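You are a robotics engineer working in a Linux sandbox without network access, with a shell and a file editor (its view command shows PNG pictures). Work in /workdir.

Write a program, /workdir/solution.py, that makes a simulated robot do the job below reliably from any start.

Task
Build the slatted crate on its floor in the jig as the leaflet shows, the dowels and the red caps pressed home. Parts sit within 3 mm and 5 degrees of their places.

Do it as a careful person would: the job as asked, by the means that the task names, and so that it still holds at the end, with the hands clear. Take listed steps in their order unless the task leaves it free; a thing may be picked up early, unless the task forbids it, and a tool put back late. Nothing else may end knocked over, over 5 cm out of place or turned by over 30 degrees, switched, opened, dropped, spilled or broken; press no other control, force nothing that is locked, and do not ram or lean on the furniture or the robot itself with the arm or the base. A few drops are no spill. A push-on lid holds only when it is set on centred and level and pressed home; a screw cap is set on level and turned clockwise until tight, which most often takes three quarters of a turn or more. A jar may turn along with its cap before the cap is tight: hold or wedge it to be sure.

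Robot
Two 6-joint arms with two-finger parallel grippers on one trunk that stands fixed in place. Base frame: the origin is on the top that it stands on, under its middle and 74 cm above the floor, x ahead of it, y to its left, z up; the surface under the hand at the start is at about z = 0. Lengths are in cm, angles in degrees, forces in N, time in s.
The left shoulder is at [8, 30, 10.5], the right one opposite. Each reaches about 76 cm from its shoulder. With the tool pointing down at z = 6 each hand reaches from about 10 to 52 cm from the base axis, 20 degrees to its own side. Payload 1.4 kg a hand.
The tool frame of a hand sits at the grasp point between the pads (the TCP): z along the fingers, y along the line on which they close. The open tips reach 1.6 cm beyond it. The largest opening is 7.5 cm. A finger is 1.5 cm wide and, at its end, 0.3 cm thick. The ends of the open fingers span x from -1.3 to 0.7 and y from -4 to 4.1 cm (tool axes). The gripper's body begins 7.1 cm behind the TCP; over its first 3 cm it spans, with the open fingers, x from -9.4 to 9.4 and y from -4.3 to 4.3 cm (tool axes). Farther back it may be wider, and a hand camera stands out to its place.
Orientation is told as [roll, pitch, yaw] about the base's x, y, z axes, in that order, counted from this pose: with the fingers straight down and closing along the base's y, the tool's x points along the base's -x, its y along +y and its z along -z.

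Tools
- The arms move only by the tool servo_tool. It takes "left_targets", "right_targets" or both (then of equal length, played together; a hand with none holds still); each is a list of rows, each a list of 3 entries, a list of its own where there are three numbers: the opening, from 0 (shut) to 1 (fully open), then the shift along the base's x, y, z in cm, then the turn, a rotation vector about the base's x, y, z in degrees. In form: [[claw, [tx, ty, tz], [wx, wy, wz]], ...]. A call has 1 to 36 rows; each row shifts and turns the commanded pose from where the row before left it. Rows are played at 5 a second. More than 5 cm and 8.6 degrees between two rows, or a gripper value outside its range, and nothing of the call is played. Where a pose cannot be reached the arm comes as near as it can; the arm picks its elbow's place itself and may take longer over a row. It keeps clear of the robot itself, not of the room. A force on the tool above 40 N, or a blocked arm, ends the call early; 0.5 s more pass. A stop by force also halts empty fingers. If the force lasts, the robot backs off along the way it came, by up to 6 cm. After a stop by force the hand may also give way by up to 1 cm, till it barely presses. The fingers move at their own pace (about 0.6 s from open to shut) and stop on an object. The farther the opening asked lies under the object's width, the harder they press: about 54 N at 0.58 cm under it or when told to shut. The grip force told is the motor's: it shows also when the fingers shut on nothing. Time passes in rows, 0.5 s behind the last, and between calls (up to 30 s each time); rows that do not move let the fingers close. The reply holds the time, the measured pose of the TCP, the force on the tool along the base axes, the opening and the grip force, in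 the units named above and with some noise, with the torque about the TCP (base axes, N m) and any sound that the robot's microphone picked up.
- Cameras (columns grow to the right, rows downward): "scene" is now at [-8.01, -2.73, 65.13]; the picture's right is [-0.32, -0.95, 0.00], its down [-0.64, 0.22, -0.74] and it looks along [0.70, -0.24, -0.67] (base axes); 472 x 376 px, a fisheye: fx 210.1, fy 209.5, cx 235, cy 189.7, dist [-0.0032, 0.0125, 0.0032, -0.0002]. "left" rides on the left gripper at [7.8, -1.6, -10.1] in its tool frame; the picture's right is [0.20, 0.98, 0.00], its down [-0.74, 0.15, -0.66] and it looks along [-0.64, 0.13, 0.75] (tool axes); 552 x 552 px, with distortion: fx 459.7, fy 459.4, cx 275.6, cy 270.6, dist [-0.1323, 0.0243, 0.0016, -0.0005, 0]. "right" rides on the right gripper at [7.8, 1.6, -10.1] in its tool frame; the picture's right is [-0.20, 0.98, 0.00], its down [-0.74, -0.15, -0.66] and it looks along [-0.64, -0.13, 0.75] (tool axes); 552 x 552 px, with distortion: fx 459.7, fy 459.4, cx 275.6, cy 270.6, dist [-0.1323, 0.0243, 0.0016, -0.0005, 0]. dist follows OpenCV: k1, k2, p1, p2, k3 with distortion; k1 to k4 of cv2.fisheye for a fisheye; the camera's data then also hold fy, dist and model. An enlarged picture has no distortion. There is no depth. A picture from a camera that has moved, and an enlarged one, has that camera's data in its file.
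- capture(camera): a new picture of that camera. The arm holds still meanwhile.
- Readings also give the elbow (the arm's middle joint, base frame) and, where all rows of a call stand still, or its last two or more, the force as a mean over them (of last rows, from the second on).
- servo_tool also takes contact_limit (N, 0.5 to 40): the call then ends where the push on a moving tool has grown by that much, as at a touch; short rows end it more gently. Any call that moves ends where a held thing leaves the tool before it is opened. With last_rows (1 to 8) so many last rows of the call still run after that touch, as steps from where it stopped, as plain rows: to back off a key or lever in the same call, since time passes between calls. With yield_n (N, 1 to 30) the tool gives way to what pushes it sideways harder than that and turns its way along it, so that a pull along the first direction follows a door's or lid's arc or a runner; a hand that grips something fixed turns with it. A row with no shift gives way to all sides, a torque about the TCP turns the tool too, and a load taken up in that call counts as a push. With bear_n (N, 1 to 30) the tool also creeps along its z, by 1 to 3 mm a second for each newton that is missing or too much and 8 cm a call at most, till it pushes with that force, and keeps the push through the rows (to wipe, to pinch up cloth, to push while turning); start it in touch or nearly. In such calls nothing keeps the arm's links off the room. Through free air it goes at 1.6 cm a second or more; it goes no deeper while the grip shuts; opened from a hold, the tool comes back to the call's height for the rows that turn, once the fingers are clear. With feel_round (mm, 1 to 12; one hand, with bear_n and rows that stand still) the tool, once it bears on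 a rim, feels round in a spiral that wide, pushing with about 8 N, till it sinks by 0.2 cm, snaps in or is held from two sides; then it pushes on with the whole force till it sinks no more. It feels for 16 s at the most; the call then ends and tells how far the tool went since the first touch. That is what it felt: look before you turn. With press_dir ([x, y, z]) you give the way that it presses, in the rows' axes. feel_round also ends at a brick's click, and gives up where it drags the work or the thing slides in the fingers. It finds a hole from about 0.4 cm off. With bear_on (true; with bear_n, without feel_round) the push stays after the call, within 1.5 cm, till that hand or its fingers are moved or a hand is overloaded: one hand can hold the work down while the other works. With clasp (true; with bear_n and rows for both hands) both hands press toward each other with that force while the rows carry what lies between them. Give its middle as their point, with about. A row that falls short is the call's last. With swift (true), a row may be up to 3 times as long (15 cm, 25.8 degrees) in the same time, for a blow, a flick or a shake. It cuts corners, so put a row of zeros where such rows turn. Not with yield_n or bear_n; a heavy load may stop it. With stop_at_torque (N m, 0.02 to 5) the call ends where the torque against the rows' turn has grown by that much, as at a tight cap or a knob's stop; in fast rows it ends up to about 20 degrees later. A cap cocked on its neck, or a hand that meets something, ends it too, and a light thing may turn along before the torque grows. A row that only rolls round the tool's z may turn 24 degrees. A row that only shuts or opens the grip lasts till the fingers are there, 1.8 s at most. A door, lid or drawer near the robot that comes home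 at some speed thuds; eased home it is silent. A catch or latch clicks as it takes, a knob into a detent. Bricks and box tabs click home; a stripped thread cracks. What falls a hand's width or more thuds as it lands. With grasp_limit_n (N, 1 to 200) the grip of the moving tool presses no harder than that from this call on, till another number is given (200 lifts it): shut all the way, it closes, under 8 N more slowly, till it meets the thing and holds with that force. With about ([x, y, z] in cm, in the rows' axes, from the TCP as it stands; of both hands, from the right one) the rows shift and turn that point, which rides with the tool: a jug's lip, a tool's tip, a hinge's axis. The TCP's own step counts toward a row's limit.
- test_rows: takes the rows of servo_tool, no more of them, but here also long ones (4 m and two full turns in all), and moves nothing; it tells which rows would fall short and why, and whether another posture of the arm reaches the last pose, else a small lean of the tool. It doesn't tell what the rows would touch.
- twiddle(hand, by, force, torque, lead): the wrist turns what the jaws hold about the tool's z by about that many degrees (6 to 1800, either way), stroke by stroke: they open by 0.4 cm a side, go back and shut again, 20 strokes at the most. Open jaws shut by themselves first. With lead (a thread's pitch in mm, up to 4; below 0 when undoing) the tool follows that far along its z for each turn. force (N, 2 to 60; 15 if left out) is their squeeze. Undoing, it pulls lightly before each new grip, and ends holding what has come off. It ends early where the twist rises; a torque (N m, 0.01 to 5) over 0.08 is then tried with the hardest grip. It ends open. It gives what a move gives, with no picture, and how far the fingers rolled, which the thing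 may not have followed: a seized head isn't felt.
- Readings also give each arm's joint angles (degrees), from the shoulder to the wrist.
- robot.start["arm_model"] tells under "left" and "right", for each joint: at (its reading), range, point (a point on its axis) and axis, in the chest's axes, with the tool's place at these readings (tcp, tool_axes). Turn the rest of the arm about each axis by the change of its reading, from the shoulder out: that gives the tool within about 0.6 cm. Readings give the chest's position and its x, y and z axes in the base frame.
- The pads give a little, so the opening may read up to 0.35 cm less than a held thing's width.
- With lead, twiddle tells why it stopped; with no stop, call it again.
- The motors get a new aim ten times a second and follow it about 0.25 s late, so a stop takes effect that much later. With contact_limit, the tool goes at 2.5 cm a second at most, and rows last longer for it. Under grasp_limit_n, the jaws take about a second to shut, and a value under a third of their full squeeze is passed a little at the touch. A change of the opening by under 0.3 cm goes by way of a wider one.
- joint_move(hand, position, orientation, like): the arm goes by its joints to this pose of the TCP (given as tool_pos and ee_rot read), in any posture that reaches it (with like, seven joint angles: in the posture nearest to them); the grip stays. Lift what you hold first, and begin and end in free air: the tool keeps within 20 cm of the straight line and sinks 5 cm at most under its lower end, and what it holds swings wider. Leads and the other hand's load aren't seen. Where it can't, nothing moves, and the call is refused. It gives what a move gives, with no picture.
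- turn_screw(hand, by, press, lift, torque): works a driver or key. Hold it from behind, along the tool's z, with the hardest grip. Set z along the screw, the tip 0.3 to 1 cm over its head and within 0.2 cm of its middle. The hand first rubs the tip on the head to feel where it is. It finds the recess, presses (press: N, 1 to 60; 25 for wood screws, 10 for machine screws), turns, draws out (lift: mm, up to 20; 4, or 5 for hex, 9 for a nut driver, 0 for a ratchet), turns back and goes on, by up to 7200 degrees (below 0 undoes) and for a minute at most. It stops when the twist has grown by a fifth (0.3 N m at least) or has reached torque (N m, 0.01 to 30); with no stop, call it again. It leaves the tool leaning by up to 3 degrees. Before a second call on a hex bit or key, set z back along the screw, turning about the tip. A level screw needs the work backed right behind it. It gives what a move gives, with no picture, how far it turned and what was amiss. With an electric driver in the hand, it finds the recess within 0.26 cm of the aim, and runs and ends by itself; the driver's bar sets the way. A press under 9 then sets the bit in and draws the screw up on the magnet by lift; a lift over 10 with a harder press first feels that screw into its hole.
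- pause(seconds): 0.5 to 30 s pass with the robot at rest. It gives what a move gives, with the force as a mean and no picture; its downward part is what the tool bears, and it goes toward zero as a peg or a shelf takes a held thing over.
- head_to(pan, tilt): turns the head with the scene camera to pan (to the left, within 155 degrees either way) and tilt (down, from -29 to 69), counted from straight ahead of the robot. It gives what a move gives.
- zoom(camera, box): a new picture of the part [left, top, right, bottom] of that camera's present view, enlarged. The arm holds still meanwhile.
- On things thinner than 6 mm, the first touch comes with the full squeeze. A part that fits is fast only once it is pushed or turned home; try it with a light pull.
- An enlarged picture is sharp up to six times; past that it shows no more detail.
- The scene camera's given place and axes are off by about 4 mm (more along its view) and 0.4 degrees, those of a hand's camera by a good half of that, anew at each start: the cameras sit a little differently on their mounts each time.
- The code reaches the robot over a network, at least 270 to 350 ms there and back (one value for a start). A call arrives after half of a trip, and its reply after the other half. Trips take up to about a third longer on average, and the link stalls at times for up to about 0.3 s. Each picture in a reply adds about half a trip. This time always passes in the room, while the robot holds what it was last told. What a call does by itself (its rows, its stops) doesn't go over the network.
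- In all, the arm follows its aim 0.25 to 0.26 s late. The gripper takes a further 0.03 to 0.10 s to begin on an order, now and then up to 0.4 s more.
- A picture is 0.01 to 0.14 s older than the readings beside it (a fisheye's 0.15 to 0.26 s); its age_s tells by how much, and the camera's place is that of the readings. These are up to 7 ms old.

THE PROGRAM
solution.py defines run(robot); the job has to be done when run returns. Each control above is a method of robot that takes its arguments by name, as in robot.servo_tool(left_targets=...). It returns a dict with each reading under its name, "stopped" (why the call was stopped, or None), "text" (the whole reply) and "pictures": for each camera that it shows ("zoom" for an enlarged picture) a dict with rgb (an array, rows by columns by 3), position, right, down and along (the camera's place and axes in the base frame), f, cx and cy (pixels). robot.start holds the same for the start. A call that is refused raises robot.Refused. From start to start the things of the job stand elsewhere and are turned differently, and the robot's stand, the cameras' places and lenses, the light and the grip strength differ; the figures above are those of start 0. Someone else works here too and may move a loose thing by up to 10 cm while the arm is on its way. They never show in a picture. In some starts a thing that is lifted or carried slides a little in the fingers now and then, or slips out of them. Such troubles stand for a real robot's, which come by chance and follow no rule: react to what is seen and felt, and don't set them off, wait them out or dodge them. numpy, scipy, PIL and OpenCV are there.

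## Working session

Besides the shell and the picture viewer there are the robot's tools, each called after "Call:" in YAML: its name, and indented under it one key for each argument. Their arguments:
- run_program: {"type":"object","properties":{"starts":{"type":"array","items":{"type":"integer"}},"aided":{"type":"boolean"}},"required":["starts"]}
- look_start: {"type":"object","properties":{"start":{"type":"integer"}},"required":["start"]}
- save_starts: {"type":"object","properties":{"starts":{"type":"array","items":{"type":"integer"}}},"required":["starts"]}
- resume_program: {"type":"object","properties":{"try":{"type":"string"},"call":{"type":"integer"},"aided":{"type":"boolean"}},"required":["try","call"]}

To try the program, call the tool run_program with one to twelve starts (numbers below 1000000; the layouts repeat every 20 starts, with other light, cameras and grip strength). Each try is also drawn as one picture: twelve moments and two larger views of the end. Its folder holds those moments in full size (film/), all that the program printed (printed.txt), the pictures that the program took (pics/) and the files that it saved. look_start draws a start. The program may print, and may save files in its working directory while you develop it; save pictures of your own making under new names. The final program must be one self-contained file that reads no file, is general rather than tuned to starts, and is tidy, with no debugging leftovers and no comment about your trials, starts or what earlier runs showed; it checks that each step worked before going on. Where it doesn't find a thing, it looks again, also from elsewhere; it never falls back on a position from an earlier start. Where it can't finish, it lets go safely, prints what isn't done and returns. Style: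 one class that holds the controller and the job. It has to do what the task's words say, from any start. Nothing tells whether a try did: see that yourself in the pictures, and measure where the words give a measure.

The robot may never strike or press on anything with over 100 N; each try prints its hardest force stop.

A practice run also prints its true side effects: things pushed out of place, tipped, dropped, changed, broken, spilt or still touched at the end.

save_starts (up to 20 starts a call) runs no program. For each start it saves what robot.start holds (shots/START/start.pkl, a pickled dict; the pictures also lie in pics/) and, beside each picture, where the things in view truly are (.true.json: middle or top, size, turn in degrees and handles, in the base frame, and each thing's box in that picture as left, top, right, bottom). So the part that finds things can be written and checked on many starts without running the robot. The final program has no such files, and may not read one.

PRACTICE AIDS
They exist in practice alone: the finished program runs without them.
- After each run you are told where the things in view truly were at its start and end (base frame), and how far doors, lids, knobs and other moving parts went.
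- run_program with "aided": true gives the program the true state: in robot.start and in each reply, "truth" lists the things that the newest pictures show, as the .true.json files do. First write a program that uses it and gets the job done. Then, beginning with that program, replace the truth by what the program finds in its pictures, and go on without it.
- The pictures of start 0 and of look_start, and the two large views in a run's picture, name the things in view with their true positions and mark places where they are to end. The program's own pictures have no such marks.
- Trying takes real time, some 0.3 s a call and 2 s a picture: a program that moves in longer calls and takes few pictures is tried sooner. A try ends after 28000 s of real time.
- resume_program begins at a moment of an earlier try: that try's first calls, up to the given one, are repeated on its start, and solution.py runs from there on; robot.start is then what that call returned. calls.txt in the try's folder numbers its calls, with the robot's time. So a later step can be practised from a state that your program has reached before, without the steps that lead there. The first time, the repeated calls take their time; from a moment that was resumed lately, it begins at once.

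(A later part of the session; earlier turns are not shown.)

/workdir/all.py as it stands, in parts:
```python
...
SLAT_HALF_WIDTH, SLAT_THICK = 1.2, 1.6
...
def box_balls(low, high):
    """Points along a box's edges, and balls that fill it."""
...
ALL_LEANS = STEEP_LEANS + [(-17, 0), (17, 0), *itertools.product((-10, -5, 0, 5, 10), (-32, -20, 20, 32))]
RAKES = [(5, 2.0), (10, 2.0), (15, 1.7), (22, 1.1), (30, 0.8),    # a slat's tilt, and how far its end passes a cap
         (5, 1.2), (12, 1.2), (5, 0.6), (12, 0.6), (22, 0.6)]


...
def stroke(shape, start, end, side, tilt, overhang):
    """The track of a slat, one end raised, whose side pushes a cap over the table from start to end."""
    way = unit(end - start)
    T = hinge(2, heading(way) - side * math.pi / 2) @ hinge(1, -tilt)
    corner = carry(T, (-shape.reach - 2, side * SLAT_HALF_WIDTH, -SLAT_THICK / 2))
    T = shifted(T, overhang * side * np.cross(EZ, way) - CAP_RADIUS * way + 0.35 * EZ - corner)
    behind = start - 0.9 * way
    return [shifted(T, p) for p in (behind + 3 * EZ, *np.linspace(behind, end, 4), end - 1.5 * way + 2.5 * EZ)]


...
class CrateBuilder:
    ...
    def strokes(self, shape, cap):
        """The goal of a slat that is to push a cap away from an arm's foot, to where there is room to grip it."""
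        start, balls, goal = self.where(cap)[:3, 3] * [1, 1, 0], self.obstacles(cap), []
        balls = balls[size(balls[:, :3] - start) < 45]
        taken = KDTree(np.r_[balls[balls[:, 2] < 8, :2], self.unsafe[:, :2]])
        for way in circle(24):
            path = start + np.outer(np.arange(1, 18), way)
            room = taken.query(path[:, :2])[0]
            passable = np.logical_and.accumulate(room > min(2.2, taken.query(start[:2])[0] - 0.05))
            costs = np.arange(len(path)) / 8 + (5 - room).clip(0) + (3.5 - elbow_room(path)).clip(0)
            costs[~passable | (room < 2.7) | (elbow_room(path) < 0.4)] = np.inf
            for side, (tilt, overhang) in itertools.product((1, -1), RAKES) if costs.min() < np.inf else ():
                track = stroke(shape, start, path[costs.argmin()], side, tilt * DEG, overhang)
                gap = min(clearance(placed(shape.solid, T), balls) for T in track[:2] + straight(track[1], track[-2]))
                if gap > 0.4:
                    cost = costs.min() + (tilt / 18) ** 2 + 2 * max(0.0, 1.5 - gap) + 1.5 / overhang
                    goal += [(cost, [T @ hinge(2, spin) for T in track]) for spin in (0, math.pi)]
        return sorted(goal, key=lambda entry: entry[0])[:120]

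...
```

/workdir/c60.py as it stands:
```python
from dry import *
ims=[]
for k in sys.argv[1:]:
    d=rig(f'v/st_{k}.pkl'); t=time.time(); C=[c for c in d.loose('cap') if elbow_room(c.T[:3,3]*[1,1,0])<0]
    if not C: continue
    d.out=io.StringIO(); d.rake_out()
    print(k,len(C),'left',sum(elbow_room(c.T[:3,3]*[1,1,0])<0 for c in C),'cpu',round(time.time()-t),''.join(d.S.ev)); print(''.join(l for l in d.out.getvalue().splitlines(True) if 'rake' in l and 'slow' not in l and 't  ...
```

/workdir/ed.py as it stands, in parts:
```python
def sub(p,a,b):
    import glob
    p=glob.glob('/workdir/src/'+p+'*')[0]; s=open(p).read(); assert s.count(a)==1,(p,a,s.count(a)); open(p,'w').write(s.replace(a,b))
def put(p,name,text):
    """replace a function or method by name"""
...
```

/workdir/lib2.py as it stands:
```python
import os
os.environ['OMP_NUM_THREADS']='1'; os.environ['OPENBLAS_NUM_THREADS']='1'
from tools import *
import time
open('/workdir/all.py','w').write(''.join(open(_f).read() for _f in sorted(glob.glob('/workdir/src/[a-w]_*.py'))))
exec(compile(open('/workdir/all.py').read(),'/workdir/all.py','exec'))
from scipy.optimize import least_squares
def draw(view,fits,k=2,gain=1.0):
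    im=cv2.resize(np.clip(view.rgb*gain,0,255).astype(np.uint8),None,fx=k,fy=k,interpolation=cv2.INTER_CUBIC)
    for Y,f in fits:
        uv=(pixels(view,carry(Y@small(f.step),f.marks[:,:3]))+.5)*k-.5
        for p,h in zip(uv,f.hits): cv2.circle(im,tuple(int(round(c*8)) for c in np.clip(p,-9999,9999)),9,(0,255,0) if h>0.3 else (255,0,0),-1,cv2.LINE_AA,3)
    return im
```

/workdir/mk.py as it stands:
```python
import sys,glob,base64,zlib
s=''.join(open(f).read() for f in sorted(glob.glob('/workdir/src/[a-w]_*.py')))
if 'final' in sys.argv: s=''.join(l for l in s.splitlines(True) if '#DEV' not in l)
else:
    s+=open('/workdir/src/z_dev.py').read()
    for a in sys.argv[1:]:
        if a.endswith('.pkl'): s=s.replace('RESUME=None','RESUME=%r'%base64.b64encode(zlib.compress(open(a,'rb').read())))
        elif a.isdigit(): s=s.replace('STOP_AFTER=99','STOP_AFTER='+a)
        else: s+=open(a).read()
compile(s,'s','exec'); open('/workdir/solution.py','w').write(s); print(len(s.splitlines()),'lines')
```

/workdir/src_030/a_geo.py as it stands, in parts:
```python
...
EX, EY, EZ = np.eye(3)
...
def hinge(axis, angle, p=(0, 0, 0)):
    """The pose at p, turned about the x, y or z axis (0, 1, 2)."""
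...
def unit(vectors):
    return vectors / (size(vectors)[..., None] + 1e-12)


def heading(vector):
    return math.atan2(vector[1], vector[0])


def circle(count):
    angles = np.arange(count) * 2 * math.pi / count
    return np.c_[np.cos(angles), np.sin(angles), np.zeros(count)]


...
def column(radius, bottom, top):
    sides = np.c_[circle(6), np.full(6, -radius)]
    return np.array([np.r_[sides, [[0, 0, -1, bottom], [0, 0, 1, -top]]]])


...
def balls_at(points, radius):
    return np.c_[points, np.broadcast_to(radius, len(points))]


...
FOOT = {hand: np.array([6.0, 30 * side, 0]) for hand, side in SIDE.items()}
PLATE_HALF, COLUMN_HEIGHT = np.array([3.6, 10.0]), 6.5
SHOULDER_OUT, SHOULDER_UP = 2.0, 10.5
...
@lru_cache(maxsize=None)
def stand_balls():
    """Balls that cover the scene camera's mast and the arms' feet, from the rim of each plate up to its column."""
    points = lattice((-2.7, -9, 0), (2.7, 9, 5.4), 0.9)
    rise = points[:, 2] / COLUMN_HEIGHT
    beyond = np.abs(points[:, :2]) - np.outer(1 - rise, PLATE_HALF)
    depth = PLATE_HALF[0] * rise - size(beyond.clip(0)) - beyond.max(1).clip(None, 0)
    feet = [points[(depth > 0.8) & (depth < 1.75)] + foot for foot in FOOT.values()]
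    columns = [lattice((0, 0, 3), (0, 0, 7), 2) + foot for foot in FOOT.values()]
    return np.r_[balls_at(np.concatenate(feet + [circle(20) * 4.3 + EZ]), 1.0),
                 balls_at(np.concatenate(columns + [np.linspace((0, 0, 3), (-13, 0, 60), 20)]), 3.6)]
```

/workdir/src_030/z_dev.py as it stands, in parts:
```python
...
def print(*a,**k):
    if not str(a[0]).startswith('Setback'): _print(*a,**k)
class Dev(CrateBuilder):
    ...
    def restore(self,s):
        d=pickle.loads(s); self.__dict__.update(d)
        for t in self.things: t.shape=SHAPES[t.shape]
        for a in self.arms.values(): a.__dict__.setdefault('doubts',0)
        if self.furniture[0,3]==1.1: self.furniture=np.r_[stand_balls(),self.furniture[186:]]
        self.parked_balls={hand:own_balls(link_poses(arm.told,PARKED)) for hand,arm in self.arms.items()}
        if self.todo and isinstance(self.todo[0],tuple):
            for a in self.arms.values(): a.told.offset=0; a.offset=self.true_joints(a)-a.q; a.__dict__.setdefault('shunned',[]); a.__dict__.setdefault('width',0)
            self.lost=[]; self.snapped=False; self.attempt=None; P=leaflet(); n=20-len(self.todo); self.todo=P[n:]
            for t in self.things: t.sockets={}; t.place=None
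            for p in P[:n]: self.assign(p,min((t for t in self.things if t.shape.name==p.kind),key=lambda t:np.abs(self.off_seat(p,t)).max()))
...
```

```bash
cd /workdir && cat src/k_model.py src/m_look.py
```

```text
# ---------------------------------------------------------------- the controller and the job

FOOT_TILT = -1.0 * DEG
OFFSET_SPREAD = np.array([0.45, 0.4, 0.5, 2.6, 1.5, 2.7]) * DEG
SAG = np.array([0, 0.012, 0.0, 0.033, 0.06, 0.07]) * DEG          # per cm of the hand's lever
SAG_SPREAD = np.array([0, 0.006, 0.008, 0.02, 0.025, 0.08]) * DEG
BACKLASH = np.array([-0.16, -0.02, 0, 0, -0.09, -0.04]) * DEG
WOBBLE_SPREAD = np.array([0.09, 0.04, 0.05, 0.09, 0.09, 0.09]) * DEG
LEAST_STEP = np.array([0.04, 0.05, 0.06, 0.08, 0.1, 0.13]) * DEG
COMMAND_SPREAD = np.repeat([0.1, 0.2 * DEG], 3)
JOINT_REACH = np.array([40, 40, 35, 25, 20, 14])                  # about how far each joint swings things
PARKED = np.array([-110, 26, 40, 76, 90, 0]) * DEG
TURNED_IN = np.array([39, 29, 41, 76, 90, 0]) * DEG
CALIBRATION_POSES = [(40, 30, 22, 0, 18), (60, 24, 20, 55, 8), (20, 22, 20, 70, 10),
                     (-5, 20, 20, -75, 5), (10, 33, 21, -45, 22), (-45, 17, 20, 10, -3)]
DETOURS = np.array([[0, -5, 0, 0, 0, 0], [0, -12, 0, 0, 0, 0], [0, -25, 0, 0, 0, 0], [0, -10, 8, 0, 0, 0],
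                    [0, -25, 15, 0, 0, 0], [0, -6, -10, 5, 0, 0], [0, -15, -25, 10, 0, 0]]) * DEG
UNCHARTED = balls_at(np.r_[lattice((12, -90, 10), (60, 90, 10), 4), lattice((54, -90, 14), (54, 90, 30), 4)], 3.0)
APPROACHES = [(0, 6.5, 0), (0, 5, 0), (1.5, 5.5, 6), (3, 5, 0), (2, 5, 12), (5, 3, 0), (0, 3.5, 0), (4, 4, 8)]
LOST = 4                                                          # so many pictures in a row miss a lost part
TRIES = 8
SETBACKS = (RuntimeError, ValueError, TypeError, LookupError)
HOVER, BITE, RAISED = 0.27, 0.46, 1.25                            # over and past a mouth; a bar's far end over its own
ASIDES = np.r_[np.zeros((2, 3)), 0.13 * circle(4)]                # where a part is tried round a mouth


class CrateBuilder:
    def __init__(self, robot):
        self.robot = robot
        self.reading = robot.start
        self.state, self.covariance = np.zeros(0), np.zeros((0, 0))
        self.frames = []
        self.arms = {hand: self.new_arm(hand) for hand in SIDE}
        self.parked_balls = {hand: own_balls(link_poses(arm.told, PARKED)) for hand, arm in self.arms.items()}
        self.head = self.new_frame(None, np.eye(4), 0, 0)
        self.head.wide_view = make_view(robot.start["pictures"]["scene"])
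        self.head.camera = self.new_frame(self.head, np.eye(4), (0.3, 0.3, 0.5), 0.45 * DEG)
        self.things, self.lost = [], []
        self.floor = None
        self.fixtures = [block((-99, -199, -9), (99, 199, -0.6))]
        self.furniture = stand_balls()
        self.clutter = UNCHARTED
        self.unsafe = None
        self.album, self.chart = [], new_chart()
        self.cache = {}
        self.todo, self.dowels = leaflet(), {}
        self.attempt, self.snapped = None, False
        self.chance = np.random.default_rng(0)

    # ------------------------------------------------------------ the model of the scene

    def new_state(self, spread, mean=0.0):
        at = slice(len(self.state), len(self.state) + len(spread))
        self.state = np.r_[self.state, mean + np.zeros(len(spread))]
        self.covariance = np.pad(self.covariance, (0, len(spread)))
        self.covariance[at, at] = np.diag(np.square(spread))
        return at

    def new_frame(self, parent, T, shift, angle):
        frame = Record(at=self.new_state(np.zeros(6)), parent=parent, T=T.copy(), hand=None, table=None)
        self.loosen(frame, shift, angle)
        self.frames.append(frame)
        return frame

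    def new_arm(self, hand):
        """An arm as it truly stands; under `told` it is as its motors take it to be."""
        start, told = self.told_pose(hand), Record(hand=hand, parent=Record(T=pose(p=FOOT[hand])), offset=0)
        foot = self.new_frame(None, hinge(1, FOOT_TILT, FOOT[hand]), (2, 1, 0.5), (0.25 * DEG, 0.45 * DEG, 0))
        arm = Record(hand=hand, told=told, parent=foot, q=joints_for(told, start), sense=np.zeros(6), command=start,
                     opening=FULL_GAP, gap=FULL_GAP, offset=np.zeros(6), load=None, width=0.0,
                     doubts=0, shunned=[])
        arm.at = self.new_state(np.r_[OFFSET_SPREAD, SAG_SPREAD, np.full(6, 0.04 * DEG), WOBBLE_SPREAD],
                                np.r_[np.zeros(6), SAG, BACKLASH, np.zeros(6)])
        arm.camera = self.new_frame(arm, CAMERA_MOUNT[hand], (0.15, 0.15, 0.3), 0.22 * DEG)
        self.pin(arm, None, start, 0.15, 10.0)
        return arm

    def new_thing(self, kind, T, shift, angle, parent=None):
        thing = self.new_frame(parent, T, shift, angle)
        thing.shape, thing.missed = SHAPES[kind], 0
        thing.fitted, thing.place, thing.sockets = False, None, {}
        self.things.append(thing)
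        return thing

    def forget(self, thing):
        self.things = [other for other in self.things if other is not thing]
        self.frames = [frame for frame in self.frames if frame is not thing]
        if thing.at.stop == len(self.state):
            rest = slice(thing.at.start)
            self.state, self.covariance = self.state[rest], self.covariance[rest, rest]

    @contextmanager
    def supposing(self):
        """What is entered in the model meanwhile is taken back afterwards."""
        kept = self.state.copy(), self.covariance.copy(), list(self.frames), list(self.things)
        poses = [frame.T for frame in self.frames]
        try:
            yield
        finally:
            self.state, self.covariance, self.frames, self.things = kept
            for frame, T in zip(self.frames, poses):
                frame.T = T

    def loosen(self, frame, shift, angle, anew=False, axes=np.eye(3), pivot=ORIGIN):
        """Admits that a frame may have moved this much; anew, it forgets what was known of it."""
        if anew:
            self.covariance[frame.at], self.covariance[:, frame.at] = 0, 0
        root = twist_map(pose(axes, pivot)) * np.r_[shift * np.ones(3), angle * np.ones(3)]
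        self.covariance[frame.at, frame.at] += root @ root.T

    def attach(self, thing, parent, T, shift, angle):
        """From now on the thing rides with this parent, from the pose T in the base frame."""
        thing.parent, thing.T = parent, inverse(self.where(parent)) @ T
        self.loosen(thing, shift, angle, anew=True, axes=T[:3, :3].T)

    def error_map(self, arm, q, sense):
        """How an arm's part of the state adds to its joint readings."""
        links = link_poses(arm, q)
        weight = levers(arm, links, carry(links[6], (-3, 0, -10)))
        return np.c_[np.eye(6), np.diag(weight), np.diag(sense), np.eye(6)]

    def true_joints(self, arm):
        return arm.q + self.error_map(arm, arm.q, arm.sense) @ self.state[arm.at]

    def where(self, frame):
        """The pose of a thing, a camera or an arm's tool in the base frame."""
        if frame is None:
            return np.eye(4)
        if frame.hand:
            return tool_pose(frame, self.true_joints(frame))
        return self.where(frame.parent) @ frame.T

    def sensitivity(self, frame):
        """How that pose moves with each number of the state."""
        W = np.zeros((6, len(self.state)))
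        while frame is not None:
            if frame.hand:
                twists = joint_twists(frame, link_poses(frame, self.true_joints(frame)))
                W[:, frame.at] = twists @ self.error_map(frame, frame.q, frame.sense)
            else:
                W[:, frame.at] = twist_map(self.where(frame))
            frame = frame.parent
        return W

    def relation(self, frame, origin):
        """A frame's pose as seen from another, its sensitivity to the state, and its covariance."""
        T = self.where(frame)
        H = twist_map(inverse(T)) @ (self.sensitivity(frame) - self.sensitivity(origin))
        return inverse(self.where(origin)) @ T, H, H @ self.covariance @ H.T

    def correct(self, fit, H):
        basis, triangle = np.linalg.qr(fit.rows)
        spread = triangle @ H @ self.covariance
        gain = np.linalg.solve(spread @ (triangle @ H).T + np.eye(len(spread)), spread).T
        self.state += gain @ (basis.T @ fit.target)
        self.covariance -= gain @ spread
        self.covariance = (self.covariance + self.covariance.T) / 2
        for frame in self.frames:
            frame.T = frame.T @ small(self.state[frame.at])
            self.state[frame.at] = 0

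    def pin(self, frame, origin, T, shift, angle):
        """Corrects the model by a frame's pose T as seen from another, known within this shift and angle."""
        Y, H, _ = self.relation(frame, origin)
        rows = np.diag(1 / np.r_[shift * np.ones(3), angle * np.ones(3)])
        self.correct(Record(rows=rows, target=rows @ as_step(inverse(Y) @ T)), H)

    def tie(self, thing, point, dowel):
        """Corrects the model by a dowel running through this point of a thing."""
        Y, H, _ = self.relation(thing, dowel)
        rows = Y[:2, :3] @ np.c_[np.eye(3), np.cross(point, np.eye(3))] / HOLE_PLAY
        self.correct(Record(rows=rows, target=-carry(Y, point)[:2] / HOLE_PLAY), H)

    def note_joints(self, arm, q):
        """Takes new joint readings; the farther the arm went, the less its last wobble tells.

        `sense` tells where each motor stands within its gear's play, from -1 to 1.
        """
        play = np.maximum(-self.state[arm.at][12:18], 0.06 * DEG)
        sense = np.clip(arm.sense + (q - arm.q) / play, -1, 1)
        keep = math.exp(-size(q - arm.q) / (25 * DEG))
        wobble = slice(arm.at.stop - 6, arm.at.stop)
        self.state[wobble] *= keep
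        self.covariance[wobble] *= keep
        self.covariance[:, wobble] *= keep
        shaken = 0.2 * np.minimum(play, size(q - arm.q)) * (1 + np.abs(sense - arm.sense) / 2)
        self.covariance[wobble, wobble] += np.diag((1 - keep ** 2) * WOBBLE_SPREAD ** 2 + shaken ** 2)
        arm.q, arm.sense = q, sense
        arm.offset = self.true_joints(arm) - q

    def told_pose(self, hand):
        R = Rotation.from_euler("xyz", self.reading[hand + "_ee_rot"], degrees=True).as_matrix()
        return pose(R, self.reading[hand + "_tool_pos"]) @ POINT_DOWN

    def robot_screen(self, camera):
        """The arms as a solid, grown enough to cover all that they may hide from this camera."""
        pieces = []
        for hand, arm in self.arms.items():
            links = body_poses(arm, self.true_joints(arm))
            hand_solid = placed(gripper(hand, round(arm.gap, 1)).solid, links[6])
            if camera is arm.camera:
                pieces += [grown(hand_solid[:-2], 0.12), grown(arm_solid(links), 0.8)]
            else:
                pieces += [grown(hand_solid, 0.25), grown(arm_solid(links), 0.8)]
        return np.concatenate(pieces)

    def attend(self, view):
        """Turns to a picture, and frees what was worked out from the last one."""
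        if view.camera is self.head.camera:
            self.head.T = view.told
        if view.cache is not self.cache:
            self.cache.clear()
            self.cache = view.cache

    def solids(self, margin, without=None):
        things = [placed(thing.shape.solid, self.where(thing)) for thing in self.things if thing is not without]
        return grown(np.concatenate(things + self.fixtures), margin)

    def sight(self, view, thing, need=0.25):
        """Corrects the model by what a picture shows of a thing.

        Returns the fit if it was seen, False if it is missing, None if the picture can't tell.
        """
        self.attend(view)
        Y, H, covariance = self.relation(thing, view.camera)
        if not in_frame(view, pixels(view, carry(Y, thing.shape.balls[::5, :3]))).any():
            return None
        screen = placed(np.r_[view.screen, self.solids(0.11, thing)], inverse(self.where(view.camera)))

        def marks_at(Y):
            eye = inverse(Y)[:3, 3]
            marks = shown_marks(view, Y, outline(thing.shape, eye, view.focal[0]), screen)
            return marks[~hidden(thing.shape.solid, eye, marks[:, :3], -0.03)] if thing.shape.edges else marks

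        fit = fit_outline(view, Y, covariance, marks_at)
        if fit is None:
            return None
        seen = fit.support > need + 2 / len(fit.marks) and fit.surprise < 30
        seen = seen and (thing.fitted or ends_agree(thing.shape, fit))
        if seen:
            self.correct(fit, H)
            self.update_view(view)
        view.fits.append((thing, Y, Record(step=fit.step, marks=fit.marks[:, :3].astype(np.float16), hits=fit.hits.astype(np.float16), support=fit.support, surprise=fit.surprise), seen))  #DEV
        in_hand = thing.parent is view.camera.parent
        return fit if seen else False if len(fit.marks) > 28 or in_hand else None

    def adopt_likeliest(self, thing, views, suppose, hurdles):
        """Adopts that supposition under which the pictures show a thing best, over its hurdle; True if they do."""
        def worth(supposition):
            suppose(supposition)
            fits = [self.sight(view, thing, hurdles[supposition]) for view in views]
            return sum((fit.hits - hurdles[supposition]).sum() for fit in fits if fit)

        worths = {}
        for supposition in hurdles:
            with self.supposing():
                worths[supposition] = worth(supposition)
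        self.say("  likeliest", [(key, round(worths[key])) for key in sorted(worths, key=worths.get)[:-6:-1]])  #DEV
        return worth(max(worths, key=worths.get)) > 4

    def update_view(self, view):
        T = self.where(view.camera)
        if view.camera.parent.hand:
            view.screen = placed(view.screen, T @ inverse(view.T))
        view.T = T

    def register(self, view):
        """Places a camera roughly, by all things in its picture at once. False if they don't fit."""
        self.attend(view)
        Y, H, covariance = self.relation(self.floor, view.camera)

        def marks_at(Y):
            lines = []
            for thing in self.things:
                T = inverse(self.floor.T) @ self.where(thing)
                lines += [np.c_[carry(T, line[:, :3]), line[:, 3:] @ T[:3, :3].T]
                          for line in outline(thing.shape, inverse(Y @ T)[:3, 3], view.focal[0])]
            return shown_marks(view, Y, lines, placed(view.screen, inverse(view.T)))

        fit = fit_outline(view, Y, covariance, marks_at)
        if fit is None or fit.support < 0.5 or len(fit.marks) < 80:
            return False
        self.correct(Record(rows=fit.rows / 12, target=fit.target / 12), H)
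        self.update_view(view)
        return True

    def sight_fingers(self, view, arm):
        """Places a hand's camera by the tips of its open fingers."""
        Y, H, covariance = self.relation(arm, arm.camera)
        fit = fit_outline(view, Y, covariance, lambda Y: shown_marks(view, Y, finger_outline(), view.screen[:0]))
        if fit.support > 0.4:
            self.correct(fit, H)
            view.T = self.where(view.camera)
            view.screen = self.robot_screen(view.camera)
< truncated lines 296-303 >
...lf.head.T = view.told
        else:
            arm = camera.parent
            self.note_joints(arm, joints_for(arm.told, view.told @ inverse(CAMERA_MOUNT[arm.hand])))
        view.T, view.screen = self.where(camera), self.robot_screen(camera)
        view.fits = []  #DEV
        return view

    def hand_view(self, arm):
        return self.adopt(self.ask("capture", camera=arm.hand)["pictures"][arm.hand], arm.camera)

    def turn_head(self, pan, tilt):
        self.ask("head_to", pan=float(np.clip(pan / DEG, -100, 100)), tilt=float(np.clip(tilt / DEG, 30, 66)))
        self.head.wide_view = make_view(self.ask("capture", camera="scene")["pictures"]["scene"])

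    def zoom(self, direction, half):
        """An enlarged picture of the scene camera: this many pixels each way round a direction."""
        wide = self.head.wide_view
        centre = pixels(wide, direction @ wide.told[:3, :3])
        centre = np.clip(centre, half, np.array(wide.rgb.shape[1::-1]) - half)
        reply = self.ask("zoom", camera="scene", box=[int(edge) for edge in np.r_[centre - half, centre + half]])
        return self.adopt(reply["pictures"]["zoom"], self.head.camera)

    def scene_view(self, point, radius):
        """An enlarged picture of what lies within a radius of a point."""
        line = point - self.head.wide_view.told[:3, 3]
        if unit(line) @ self.head.wide_view.told[:3, 2] < math.cos(25 * DEG):
            self.turn_head(heading(line), math.asin(-unit(line)[2]))
            line = point - self.head.wide_view.told[:3, 3]
        return self.zoom(line, int(np.clip(self.head.wide_view.focal[0] * radius / size(line), 40, 90)))

    def study(self, view, *done):
        """Corrects the model by all other things in a picture, and notes loose ones that aren't in their place."""
        for thing in self.things:
            if not any(thing is other for other in done):
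                seen = self.sight(view, thing, 0.35)
                if seen is not None and thing.parent is None and not thing.fitted:
                    thing.missed = 0 if seen else thing.missed + 1
                    if thing.missed == 2:
                        self.loosen_lying(thing, 0.4, 2 * DEG)
        view.T = self.where(view.camera)
        return view

    def viewpoint(self, arm, points, distances, elevations, crosswise=None):
        """Joint angles from which a hand's camera has a good view of some points, best across a given heading."""
        hand, other, target = arm.hand, self.arms[OTHER[arm.hand]], points.mean(0)
        links = body_poses(other, self.true_joints(other))
        balls = np.r_[self.obstacles(), arm_balls(other, links) + [0, 0, 0, 3]]
        if other.load:
            balls = np.r_[balls, carry_balls(self.where(other.load), other.load.shape.balls) + [0, 0, 0, 3]]
        screen = np.concatenate([arm_solid(links), placed(gripper(other.hand, round(other.gap, 1)).solid, links[6])])
        now, options = self.true_joints(arm), []
        mounts = [hinge(2, spin) @ hinge(0, -11 * DEG) @ inverse(CAMERA_MOUNT[hand]) for spin in np.arange(12) * 30 * DEG]
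        for azimuth, elevation in itertools.product(np.arange(24) * 15 * DEG, np.array(elevations) * DEG):
            frame = hinge(2, azimuth, target) @ hinge(1, math.pi / 2 + elevation)
            for distance, mount in itertools.product(distances, mounts):
                options.append(joints_for(arm, shifted(frame, -distance * frame[:3, 2]) @ mount))
        options = [now] + [q for q in options if q is not None and joint_room(arm, q) > 4 * DEG and q[1] > -40 * DEG
                           and abs(q[4] - math.pi / 2) < 55 * DEG and q[1:4].sum() > 115 * DEG]

        def first_cost(q):
            line = target - carry(tool_pose(arm, q), CAMERA_MOUNT[hand][:3, 3])
            along = 0 if crosswise is None else abs(math.cos(heading(line) - crosswise))
            return size(line) / 25 + along + min(size((q - now) * JOINT_REACH) / 4, 0.4) + size(q - now) / 10

        best, least = None, np.inf
        for cost, q in sorted(((first_cost(q), q) for q in options), key=lambda entry: entry[0]):
            if cost >= least:
                break
            tool = tool_pose(arm, q)
            camera = tool @ CAMERA_MOUNT[hand]
            rays = carry(inverse(camera), points)
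            own = np.r_[placed(gripper(hand, FULL_GAP).solid[:-2], tool), arm_solid(body_poses(arm, q))[:2]]
            shown = (np.abs(rays[:, :2]).max(1) < 0.58 * rays[:, 2]) & ~hidden(np.r_[screen, own], camera[:3, 3], points, 0.3)
            cost += 3 * (1 - shown.mean())
            if shown.mean() > 0.4 and cost < least and self.room(arm, q, FULL_GAP, balls) > 2:
                best, least = q, cost
        return best

    def post(self, arm, points, distances=(22, 30, 40), elevations=(35, 50, 65), crosswise=None):
        """Takes an empty hand to where its camera sees the points. False if there is no such place."""
        q = self.viewpoint(arm, points, distances, elevations, crosswise)
        stations = None if q is None else self.route(arm, q, FULL_GAP, 1.6, 25)
        if stations is not None and (size(q - stations[0]) > 1e-6 or arm.opening < FULL_GAP):
            self.go_along(arm, stations, FULL_GAP)
        return stations is not None

    # ------------------------------------------------------------ finding the parts

    def loose(self, kind):
        return [thing for thing in self.things if thing.shape.name == kind and not thing.fitted]

    def wanting(self):
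        """The kinds of which fewer are known than the crate takes."""
        known, needed = [thing.shape.name for thing in self.things], [place.kind for place in leaflet()]
        return {kind for kind in needed if known.count(kind) < needed.count(kind)}

    def sweep(self, side):
        """Enlarged pictures of the table to the left (1), ahead (0) or to the right (-1)."""
        self.turn_head(55 * side * DEG, 52 * DEG)
        tiles = [(45 * side, 40), (75 * side, 40), (40 * side, 64), (80 * side, 62)]
        tiles = tiles if side else [(-15, 40), (15, 40), (0, 64)]
        return [self.zoom((hinge(2, pan * DEG) @ hinge(1, tilt * DEG))[:3, 0], 55) for pan, tilt in tiles]

    def survey(self):
        """Finds the floor, the rack and the loose parts, and calibrates cameras and arms on them."""
        for hand, arm in self.arms.items():
            self.sight_fingers(self.hand_view(arm), arm)
            T = self.where(arm)
            self.glide(arm, aimed(T[:3, 3] + 11 * EZ, heading(T[:3, 3] - FOOT[hand]), 30 * DEG), 1.5, learn=0)
            self.persist(self.park, arm)
        views = [view for side in (0, 1, -1) for view in self.sweep(side)]
        self.head.camera.table = table_tint(views)
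        self.find_floor(views)
        for view in views:
            self.take_stock(view)
        for hand, arm in self.arms.items():
            self.persist(self.travel, arm, TURNED_IN)
            for view in self.sweep(SIDE[hand]):
                self.take_stock(view)
            self.persist(self.calibrate, arm)
            self.persist(self.park, arm)
        self.persist(self.find_rack)
        self.persist(self.search, [])
        self.chart_surroundings()
        self.album, self.chart = [], None

    def find_floor(self, views):
        """Enters the crate's floor, and places the scene camera by seeing it with the head turned either way."""
        for y in (0, 25, -25, 50, -50):
            chart = new_chart()
            for view in views:
                add_to_chart(chart, view)
            T = chart_floor(chart)
            if T is not None:
                self.floor = self.new_thing("floor", T, (1.5, 1.5, 0.02), (0.002, 0.002, 2 * DEG))
                if self.sight(self.scene_view(T[:3, 3], 20), self.floor, 0.5):
                    break
                self.forget(self.floor)
            views = [self.scene_view(np.array([35, y, FLOOR_TOP]), 30)]
        else:
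            raise RuntimeError("the crate's floor is nowhere to be seen")
        self.floor.fitted = True
        centre = self.floor.T[:3, 3]
        for aside in (-45 * DEG, 45 * DEG):
            self.turn_head(heading(centre + 13 * EX) + aside, 55 * DEG)
            self.study(self.zoom(centre - self.head.wide_view.told[:3, 3], 55))

    def calibrate(self, arm):
        """Looks at the table from postures that differ in every joint, then at the floor if that showed too little."""
        views = []

        def look():
            views.append(self.hand_view(arm))
            self.sight_fingers(views[-1], arm)
            arm.camera.table = table_tint(views)
            if self.register(views[-1]) or sum(view.camera is arm.camera for view in self.album) > 1:
                self.take_stock(views[-1])

        for swing, out, height, yaw, pitch in CALIBRATION_POSES:
            swing, yaw = -SIDE[arm.hand] * DEG * np.array([swing, swing + yaw])
            T = aimed(carry(hinge(2, swing, FOOT[arm.hand]), (out, 0, height)), yaw, pitch * DEG)
            self.travel(arm, within_stops(arm, joints_for(arm, T), 7 * DEG))
            look()
        for crosswise in np.array([90, 0, 45, 135]) * DEG:
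            if sum(view.camera is arm.camera for view in self.album) > 2:
                return
            if self.post(arm, self.on_floor(SOCKETS), crosswise=crosswise):
                look()
        raise RuntimeError(f"the {arm.hand} hand's camera doesn't show the parts")

    def take_stock(self, view):
        """Studies a picture, keeps it, and enters the wanted parts that it shows."""
        self.album.append(self.study(view))
        if self.wanting() - {"dowel"}:
            add_to_chart(self.chart, view, [self.solids(0.0)])
            camera = view.T
            for kind, T in chart_bars(self.chart) + chart_caps(self.chart):
                self.try_part(view, kind, T, camera)

    def try_part(self, view, kind, T, camera):
        """Enters a wanted part that seems to lie at T to a camera at that pose, if its outline fits there."""
        if kind in self.wanting() and clearance(self.solids(0.0), carry_balls(T, SHAPES[kind].balls)) > -0.9:
            thing = self.new_thing(kind, T, 0, 0)
            self.loosen(thing, (3, 3, 0.01), (0.001, 0.001, 10 * DEG), axes=T[:3, :3].T)
            self.pin(thing, view.camera, inverse(camera) @ T, 0.4, 2.5 * DEG)
            if not self.sight(view, thing, 0.5):
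                self.forget(thing)

    def find_rack(self):
        """Enters the dowels, once a hand sees all four from the side where the pictures suggest a row of rods."""
        chart = new_chart()
        for view in self.album:
            add_rods(chart, view)
        for attempt in range(6):
            T = chart_rack(chart)
            if T is None:
                break
            feet = carry(T, np.outer(RACK_HOLES, EX) + RACK_FOOT * EZ)
            arm = self.nearest_arms(T[:3, 3])[attempt % 3 // 2]
            self.park(self.arms[OTHER[arm.hand]])
            if not self.post(arm, np.r_[feet + 4 * EZ, feet + 13 * EZ], (28, 36), (25, 35, 45),
                             heading(T[:3, 0]) + attempt * (-1) ** attempt * 15 * DEG):
                continue
            view = self.hand_view(arm)
            self.take_stock(view)
            add_rods(chart, view)
            rack = self.new_frame(None, chart_rack(chart), (0.7, 0.7, 0.02), (0, 0, 5 * DEG))
            dowels = [self.new_thing("dowel", pose(p=(x, 0, RACK_FOOT)), (0.05, 0.05, 0), (0.02, 0.02, 0), rack)
                      for x in RACK_HOLES]
            if sum(bool(self.sight(view, dowel, 0.45)) for dowel in dowels) > 2:
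                self.study(self.scene_view(T[:3, 3] + 7 * EZ, 16))
                self.add_fixture(rack.T, [RACK_BOX])
                return
            for frame in (*reversed(dowels), rack):
                self.forget(frame)
        raise RuntimeError("the dowels are nowhere to be seen")

    def add_fixture(self, T, boxes):
        self.fixtures += [placed(block(*box), T) for box in boxes]
        self.furniture = np.concatenate([self.furniture] + [carry_balls(T, box_balls(*box)) for box in boxes])

    def nearest_arms(self, point):
        return sorted(self.arms.values(), key=lambda arm: size(point - FOOT[arm.hand]))

    def search(self, looked):
        """Looks with the hands for what is still wanted: at stray holes and where no picture has shown the table."""
        chart, charted, centre = new_chart(), 0, self.floor.T[:3, 3]
        spots = lattice((-4, -80, 1), (64, 80, 1), 4)
        for _ in range(5):
            if not self.wanting():
                return
            for view in self.album[charted:]:
                add_to_chart(chart, view, [self.solids(0.2)])
            charted = len(self.album)
            around = spots[:, None] + lattice((-4, -4, 0), (4, 4, 0), 2)
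            tints = read_chart(chart.tint, around)
            known = KDTree(self.obstacles()[:-len(self.clutter), :2]).query(around[..., :2])[0] < 2.5
            worth = 6 * np.clip(read_chart(cv2.dilate(chart.holes, disc(3)), spots) - 0.72, 0, 1)
            worth += (np.isnan(tints[..., 0]) & ~known).mean(1) - size(spots - centre) / 60
            worth -= sum(2.4 * (size(spots - spot) < 10) for spot in (*looked[-3:], *FOOT.values(), centre))
            worth -= sum(0.6 * (size(spots - spot) < 10) for spot in looked)
            looked.append(spots[worth.argmax()])
            for arm in self.nearest_arms(looked[-1]):
                self.park(self.arms[OTHER[arm.hand]])
                area = looked[-1] + lattice((-12, -12, 0), (12, 12, 0), 4)
                if self.post(arm, area, (30, 37, 45), (45, 60, 75), crosswise=len(looked)):
                    self.take_stock(self.hand_view(arm))
                    break
        if self.wanting():
            raise RuntimeError("parts are missing: " + ", ".join(sorted(self.wanting())))

    def chart_surroundings(self):
        """Notes what else stands on the table, and where there is bare table to put a part down."""
        self.add_fixture(self.floor.T, JIG_BOXES)
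        chart = new_chart()
        for view in sorted(self.album, key=lambda view: view.camera is self.head.camera):
            add_to_chart(chart, view, [self.solids(0.3)])
        balls = chart_clutter(chart)
        parts = np.concatenate([carry(self.where(thing), thing.shape.balls[:, :3]) for thing in self.things])
        near = KDTree(np.r_[parts[:, :2], self.furniture[:, :2]])
        self.clutter = np.r_[balls[(near.query(balls[:, :2])[0] > 2.3) & (balls[:, 0] > -6)],
                             chart_backdrop(chart, self.floor.T[0, 3] + 15)]
        spots = lattice((-4, -90, 0), (66, 90, 0), 1.0)
        tints = read_chart(chart.barest, spots)
        bare = has_colour(tints, "table") | (near.query(spots[:, :2])[0] < 3.5)
        bare |= np.isnan(tints[:, 0]) & (elbow_room(spots) < 10) & (spots[:, 0] > 2)
        self.unsafe = spots[~ndimage.binary_closing(bare.reshape(71, -1), iterations=2).ravel()]
```

```bash
cd /workdir && cat > e1.py <<'EOF'
from ed import *
sub('a_','PLATE_HALF, COLUMN_HEIGHT = np.array([3.6, 10.0]), 6.5','PLATE_HALF, FOOT_HEIGHT = np.array([3.6, 10.0]), 5.4')
put('a_','stand_balls','''def stand_balls():
    """Balls that cover the scene camera's mast and the arms' feet, each as the box round its plate and column."""
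    feet = [box_balls(foot - np.r_[PLATE_HALF, 0], foot + np.r_[PLATE_HALF, FOOT_HEIGHT]) for foot in FOOT.values()]
    posts = np.r_[[foot + 6.5 * EZ for foot in FOOT.values()], np.linspace((0, 0, 3), (-13, 0, 60), 20)]
    return np.concatenate(feet + [balls_at(circle(20) * 4.3 + EZ, 1.0), balls_at(posts, 3.6)])
''')
sub('e_','''RAKES = [(5, 2.0), (10, 2.0), (15, 1.7), (22, 1.1), (30, 0.8),    # a slat's tilt, and how far its end passes a cap
         (5, 1.2), (12, 1.2), (5, 0.6), (12, 0.6), (22, 0.6)]
''','''SWEEPS = [(5, 2.0), (10, 2.0), (15, 1.7), (22, 1.1), (30, 0.8),   # a slat's tilt, and how far its end passes a cap
          (5, 1.2), (12, 1.2), (5, 0.6), (12, 0.6), (22, 0.6)]
RAKES = [(side, *sweep) for side in (1, -1) for sweep in SWEEPS] + [(0, tilt, SLAT_HALF_WIDTH) for tilt in (3, 8, 14)]
''')
sub('e_','''    """The track of a slat, one end raised, whose side pushes a cap over the table from start to end."""
    way = unit(end - start)
    T = hinge(2, heading(way) - side * math.pi / 2) @ hinge(1, -tilt)''','''    """The track of a tilted slat that pushes a cap from start to end, with a side (1, -1) or its low end (0)."""
    way = unit(end - start)
    T = hinge(2, heading(-way) + side * math.pi / 2) @ hinge(1, -tilt)''')
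sub('n_','for side, (tilt, overhang) in itertools.product((1, -1), RAKES) if costs.min() < np.inf else ():','for side, tilt, overhang in RAKES if costs.min() < np.inf else ():')
EOF
cat ed.py; python e1.py; grep -n -B3 -A8 "def stand_balls" src/a_geo.py; cat dry.py; cat c61.py; cat sdry.sh
```

```text
def sub(p,a,b):
    import glob
    p=glob.glob('/workdir/src/'+p+'*')[0]; s=open(p).read(); assert s.count(a)==1,(p,a,s.count(a)); open(p,'w').write(s.replace(a,b))
def put(p,name,text):
    """replace a function or method by name"""
    import glob,re
    p=glob.glob('/workdir/src/'+p+'*')[0]; L=open(p).read().split('\n')
    i=[k for k,l in enumerate(L) if re.match(r'(    )?def '+name+r'\(',l)]; assert len(i)==1,(name,i); i=i[0]
    ind=len(L[i])-len(L[i].lstrip()); j=i+1
    while j<len(L) and (not L[j].strip() or len(L[j])-len(L[j].lstrip())>ind): j+=1
    k=j
    while not L[k-1].strip(): k-=1
    L[i:(k if text else j)]=text.strip('\n').split('\n') if text else []
    open(p,'w').write('\n'.join(L))
345-
346-
347-@lru_cache(maxsize=None)
348:def stand_balls():
349-    """Balls that cover the scene camera's mast and the arms' feet, each as the box round its plate and column."""
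350-    feet = [box_balls(foot - np.r_[PLATE_HALF, 0], foot + np.r_[PLATE_HALF, FOOT_HEIGHT]) for foot in FOOT.values()]
351-    posts = np.r_[[foot + 6.5 * EZ for foot in FOOT.values()], np.linspace((0, 0, 3), (-13, 0, 60), 20)]
352-    return np.concatenate(feet + [balls_at(circle(20) * 4.3 + EZ, 1.0), balls_at(posts, 3.6)])
353-
# kinematic dry run of the planners from a saved state
from c22 import *
import traceback
FRICTION_LAG*=0
def rig(f,verbose=False,off4=None):
    d=state(f); d.out=sys.stdout if verbose else io.StringIO(); S=d.S=Record(t=0,calls=0,pics=0,ev=[]); d.reading=dict(d.reading)
    d.unsafe=d.unsafe[~((elbow_room(d.unsafe)<10)&(d.unsafe[:,0]>2)&(KDTree(d.clutter[:,:2]).query(d.unsafe[:,:2])[0]>3))]
    for a in d.arms.values():
        if off4 is not None: d.state[a.at.start+3]=off4*DEG
        a.q=PARKED-d.error_map(a,PARKED,a.sense)@d.state[a.at]; a.command=tool_pose(a.told,a.q); d.note_joints(a,a.q)
    def ask(control,**kw):
        if control=='test_rows': S.ev.append('?'); return {'text':''}
        r=d.reading; S.calls+=1; h=list(kw)[0][:-8]; a=d.arms[h]; rows=kw[h+'_targets']; S.t+=.2*len(rows)+.9
        assert max(size(np.array(x[1])) for x in rows)<5 and max(size(np.array(x[2])) for x in rows)<8.6,'row too long'
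        C=a.command
        for x in rows: C=pose(turn(np.array(x[2])*DEG)@C[:3,:3],C[:3,3]+x[1])
        r[h+'_tool_pos']=C[:3,3]; r[h+'_ee_rot']=Rotation.from_matrix((C@POINT_DOWN)[:3,:3]).as_euler('xyz',degrees=True)
        r[h+'_finger_gap']=a.opening or a.width-.1; r['stopped']=None; r['text']=''; r['time_s']=round(S.t); r[h+'_wrist_force']=[0,0,0]; return r
    def view(*a): S.pics+=1; S.t+=.6; return Record(n=0)
    pk=d.pick; br=d.bring; sd=d.set_down
    def pick(p,*a,**k): S.ev.append(f' {p.arm.hand[0].upper()}{p.thing.shape.name[0]}{p.cost:.0f}'+(f'/{math.asin(-p.grasp[2,0])/DEG:.0f}' if not p.thing.shape.reach else '')+('*' if k else '')); return pk(p,*a,**k)
    def bring(arm,g,pts):
        r=br(arm,g,pts); w=d.arms[OTHER[arm.hand]]; S.ev.append('!' if d.is_parked(w) else ''); S.ev.append(f'r{abs(r[2,1])/DEG:.0f}'*int(abs(r[2,1])>.01)); return r
    def set_down(*a): S.ev.append('>'); return sd(*a)
    def press(arm): d.glide(arm,shifted(d.where(arm),-d.off_seat(arm.load.place,arm.load)[:,2].mean()*EZ)); d.snapped=True
    def is_home(p): return d.snapped or SHAPES[p.kind].reach
    d.ask=ask; d.hand_view=d.scene_view=view; d.study=lambda v,*a:v; d.sight=lambda *a:Record(support=1); d.pick=pick; d.bring=bring; d.set_down=set_down; d.press=press; d.is_home=is_home
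    d.persist=lambda s,*a:s(*a); d.n=0
    rk=d.rake
    def rake(cap,g,p):
        S.ev.append(' RAKE[')
        try: rk(cap,g,p)
        except Exception as e: S.ev.append(repr(e)); traceback.print_exc(); raise KeyboardInterrupt
        cap.missed=0; S.ev.append(']')
    d.rake=rake
    return d
def dry(f,verbose=False,off4=None):
    d=rig(f,verbose,off4); S=d.S; t=time.time()
    try: d.assemble(); d.stand_back(); msg='ok'
    except RuntimeError as e: msg='FAIL '+str(e)+' @'+' '.join(x.name for x in traceback.extract_tb(e.__traceback__)[2:] if x.name!='g')
    print(f[-9:-4],msg,'t',round(S.t),'calls',S.calls,'pics',S.pics,'cpu',round(time.time()-t),''.join(S.ev),flush=True); return d
if __name__=='__main__':
    o=[float(a[2:]) for a in sys.argv if a.startswith('o=')]
    for k in sys.argv[1:]:
        if k.isdigit(): dry(f'v/st_{k}.pkl','-v' in sys.argv,*o)
from dry import *
def zoomtop(d,c,R=22,k=10,extra=()):
    im=np.full((2*R*k,2*R*k,3),255,np.uint8); px=lambda p:(int((c[1]+R-p[1])*k),int((c[0]+R-p[0])*k))
    for p in d.unsafe: cv2.circle(im,px(p),3,(190,190,190),-1)
    for B,col in ((d.obstacles(),(0,120,0)),(d.furniture[d.furniture[:,2]<5],(0,0,0)),(d.clutter,(255,0,0))):
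        for p in B: cv2.circle(im,px(p),max(1,int(p[3]*k)),col,1)
    for P in extra: cv2.polylines(im,[cv2.convexHull(np.array([px(p) for p in P]))],True,(0,0,255))
    return im
if __name__=='__main__':
  ims=[]
  for k in sys.argv[1:]:
    d=rig(f'v/st_{k}.pkl'); C=[c for c in d.loose('cap') if elbow_room(c.T[:3,3]*[1,1,0])<0]; w=d.plan_rake(); E=[]
    if w:
        cap,goal,plan=w; tr=d.plan_place(plan.arm,plan.thing.shape,inverse(plan.thing.T)@plan.grasp,goal,d.obstacles(plan.thing),.4)[1]; E=[carry(T,plan.thing.shape.hull) for T in (tr[1],tr[-2])]
    ims.append(zoomtop(d,C[0].T[:3,3]+[4,0,0],extra=E))
  sheet(ims,cols=3,size=440,labels=sys.argv[1:])
timeout 570 python dry.py $1 0 1 2 3 4 5 6 7 8 9 > o1.txt 2>&1 & timeout 570 python dry.py $1 10 11 12 13 14 15 16 17 18 19 > o2.txt 2>&1; wait; cat o1.txt o2.txt | grep -v '^    '
```

```bash
cd /workdir && cat c22.py; python - <<'EOF'
import importlib.util,sys
src=''.join(open(f'/workdir/src_030/{n}').read() for n in ('a_geo.py','b_parts.py'))
g={}; exec(src,g); b=g['stand_balls'](); print(len(b),b[0])
EOF
```

```text
from rp import *
def top(d):
    k=3; im=np.full((90*k,190*k,3),255,np.uint8); px=lambda p:(int((95-p[1])*k),int((75-p[0])*k))
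    for p in d.unsafe: cv2.circle(im,px(p),2,(200,200,200),-1)
    for B,c in ((d.obstacles(),(0,120,0)),(d.furniture[d.furniture[:,2]<5],(0,0,0)),(d.clutter,(255,0,0)),(d.clutter[d.clutter[:,2]>5],(0,0,255))):
        for p in B: cv2.circle(im,px(p),1,c,-1)
    return im
def state(f):
    d=Dev(Replay('011_start0'),io.StringIO()); d.restore(open(f,'rb').read()); d.checkpoint=lambda:None; return d
if __name__=='__main__': sheet([top(state(f)) for f in sys.argv[1:]],cols=4,size=340,labels=sys.argv[1:])
574 [ 3.3 21.   0.   1. ]
```

```bash
cd /workdir && python - <<'EOF'
from ed import *
sub('z_',"self.furniture[186:]]\n","self.furniture[186:]]\n        if np.allclose(self.furniture[0],[3.3,21,0,1]): self.furniture=np.r_[stand_balls(),self.furniture[574:]]\n")
EOF
python mk.py; head -12 rp.py; for k in 601 603 604 606 608 609 612 614 619; do f=$(ls runs/030_start$k/state*.pkl | sed 's/.*state//; s/.pkl//' | sort -n | head -1); cp runs/030_start$k/state$f.pkl v/st_$k.pkl; done; (timeout 500 python c60.py 601 603 604 606 3 > o1.txt 2>&1 & timeout 500 python c60.py 608 609 612 614 619 > o2.txt 2>&1; wait); cat o1.txt o2.txt | cut -c1-200
```

```text
2858 lines
from lib2 import *
import io
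exec(compile(open('/workdir/src/z_dev.py').read(),'/workdir/src/z_dev.py','exec'))
class End(BaseException): pass
class Replay:
    class Refused(Exception): pass
    def __init__(s,name):
        s.d=rundir(name); s.L=pickle.load(open(s.d+'/log.pkl','rb')); s.fs=picfiles(s.d); s.k=0; s.p=0; s.stop=1e9
        s.start=dict(s.L[0][3]); s.start['pictures']={c:loadpic(f) for c in ('scene','left','right') for f in glob.glob(s.d+f'/pics/000_{c}.png')}
    def __getattr__(s,control):
        def f(**kw):
            if s.k+1>=len(s.L) or s.k>=s.stop or s.L[s.k+1][1]!=control: raise End(s.k,control)
601 1 left 0 cpu 5 ??? RAKE[ Ll7??????>]
0 pick left long [13.  50.5  0.8] cost 7.1 gap 4.4 at [1.8 0.  1.2] pitch/roll [10. -0.] q [-67.  -3. 131.  43.  88. -20.]
0   rake 6.681312840759964 [11.8 20.7  0. ] [22.7 24.   3.6] [22.7 17.1  3.6] [ 9.8 -0.   2.1]
603 1 left 1 cpu 9 
604 2 left 0 cpu 8  RAKE[ Ll12???>] RAKE[ Ll13???>]
0 pick left long [ 1.2 47.5  0.8] cost 11.8 gap 4.4 at [-2.3  0.   1.3] pitch/roll [-15.  -0.] q [-118.    9.  123.   61.   84.   25.]
0   rake 10.021404172688438 [15.4 27.4  0. ] [23.9 33.1  5.6] [25.2 28.4  5.6] [-9.  -2.4 -3.7]
0 pick left long [ 9.  57.   0.8] cost 12.8 gap 4.4 at [-4.3  0.   1.3] pitch/roll [-15.  -0.] q [-84.  36.  85.  74.  89.   6.]
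0   rake 10.034701472737106 [16.1 34.5  0. ] [18.1 24.4  4.2] [19.7 25.4  4.2] [-4.8  8.4 -2.6]
606 1 left 0 cpu 6  RAKE[ Ll6???>]
0 pick left long [13.4 50.8  0.8] cost 6.2 gap 4.4 at [1.9 0.  1.2] pitch/roll [ 3. -0.] q [-73.   4. 124.  49.  91.  12.]
0   rake 5.389817549220435 [15.5 33.3  0. ] [20.5 42.9  3.6] [26.1 37.4  3.6] [6.9 6.9 2.1]
3 1 left 0 cpu 13 ??? RAKE[ Rg15??????>]
0 pick right green [16.  23.4  0.8] cost 15.0 gap 3.6 at [-3.5  0.1  1.4] pitch/roll [29.8 -6. ] q [ 79.  60.  40.  52.  76. -11.]
0   rake 10.038144337736437 [  4.9 -17.8   0. ] [ -9.2 -17.8   1.8] [  2.7 -17.8   1.8] [10.  -0.  -0.5]
608 2 left 0 cpu 13  RAKE[ Ll8???>] RAKE[ Ll5???>]
0 pick left long [15.3 60.6  0.8] cost 7.9 gap 4.4 at [-1.8  0.   1.2] pitch/roll [10. -0.] q [-70.  18. 107.  46.  87. -25.]
0   rake 7.43423874848629 [10.8 18.9  0. ] [20.3 14.   5.6] [14.   7.8  5.6] [-6.6  6.6 -3.7]
0 pick left long [15.  63.   0.8] cost 4.7 gap 4.4 at [-1.9  0.   1.2] pitch/roll [ 3. -0.] q [-74.  29.  92.  57.  91.  -6.]
0   rake 3.935832953710171 [15.8 29.5  0. ] [24.3 35.2  4.2] [26.9 25.6  4.2] [-9.3 -2.5 -2.6]
609 1 left 0 cpu 4  RAKE[ Ll6???>]
0 pick left long [19.6 57.8  0.8] cost 6.4 gap 4.4 at [-1.9  0.   1.2] pitch/roll [3. 0.] q [-69.  21. 103.  53.  92.  23.]
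0   rake 5.406821962380244 [13.9 28.1  0. ] [23.6 24.8  4.2] [23.6 42.7  4.2] [-9.7  0.  -2.6]
612 2 left 0 cpu 19  RAKE[ Ll4>]? RAKE[ Rl5???>]
0 pick left long [32.2 18.7  0.8] cost 4.4 gap 4.4 at [-4.3  0.   1.3] pitch/roll [15. -0.] q [ 15.   5. 124.  48.  76. -72.]
0   rake 2.437225628302845 [ 15.5 -23.7   0. ] [ 12.2 -14.    3.2] [ 17.1 -14.    3.2] [ 0.  -9.8 -1.7]
0 pick right long [9.8 9.6 0.8] cost 5.4 gap 4.4 at [-1.9  0.   1.2] pitch/roll [ 3. -0.] q [75. 33. 86. 60. 92. 76.]
0   rake 4.378311028918301 [ 14.8 -36.9   0. ] [ 24.5 -33.6   5.6] [ 24.5 -42.5   5.6] [-9.3  0.  -3.7]
614 1 left 0 cpu 3  RAKE[ Ll7???>]
0 pick left long [19.1 60.6  0.8] cost 6.5 gap 4.4 at [3.9 0.  1.2] pitch/roll [ 3. -0.] q [-62.  32.  88.  58.  90. -24.]
0   rake 4.734824887617503 [13.3 32.4  0. ] [23.  29.1  4.2] [23.  44.   4.2] [9.7 0.  2.6]
619 1 left 0 cpu 5  RAKE[ Ll10???>]
0 pick left long [16.7 60.8  0.8] cost 10.0 gap 4.4 at [ 2.1 -0.   1.2] pitch/roll [-4.9 -0. ] q [-72.  34.  86.  66.  92.  -4.]
0   rake 8.912530448197646 [12.8 24.4  0. ] [23.2 27.7  3.6] [23.2 19.8  3.6] [ 9.8 -0.   2.1]
```

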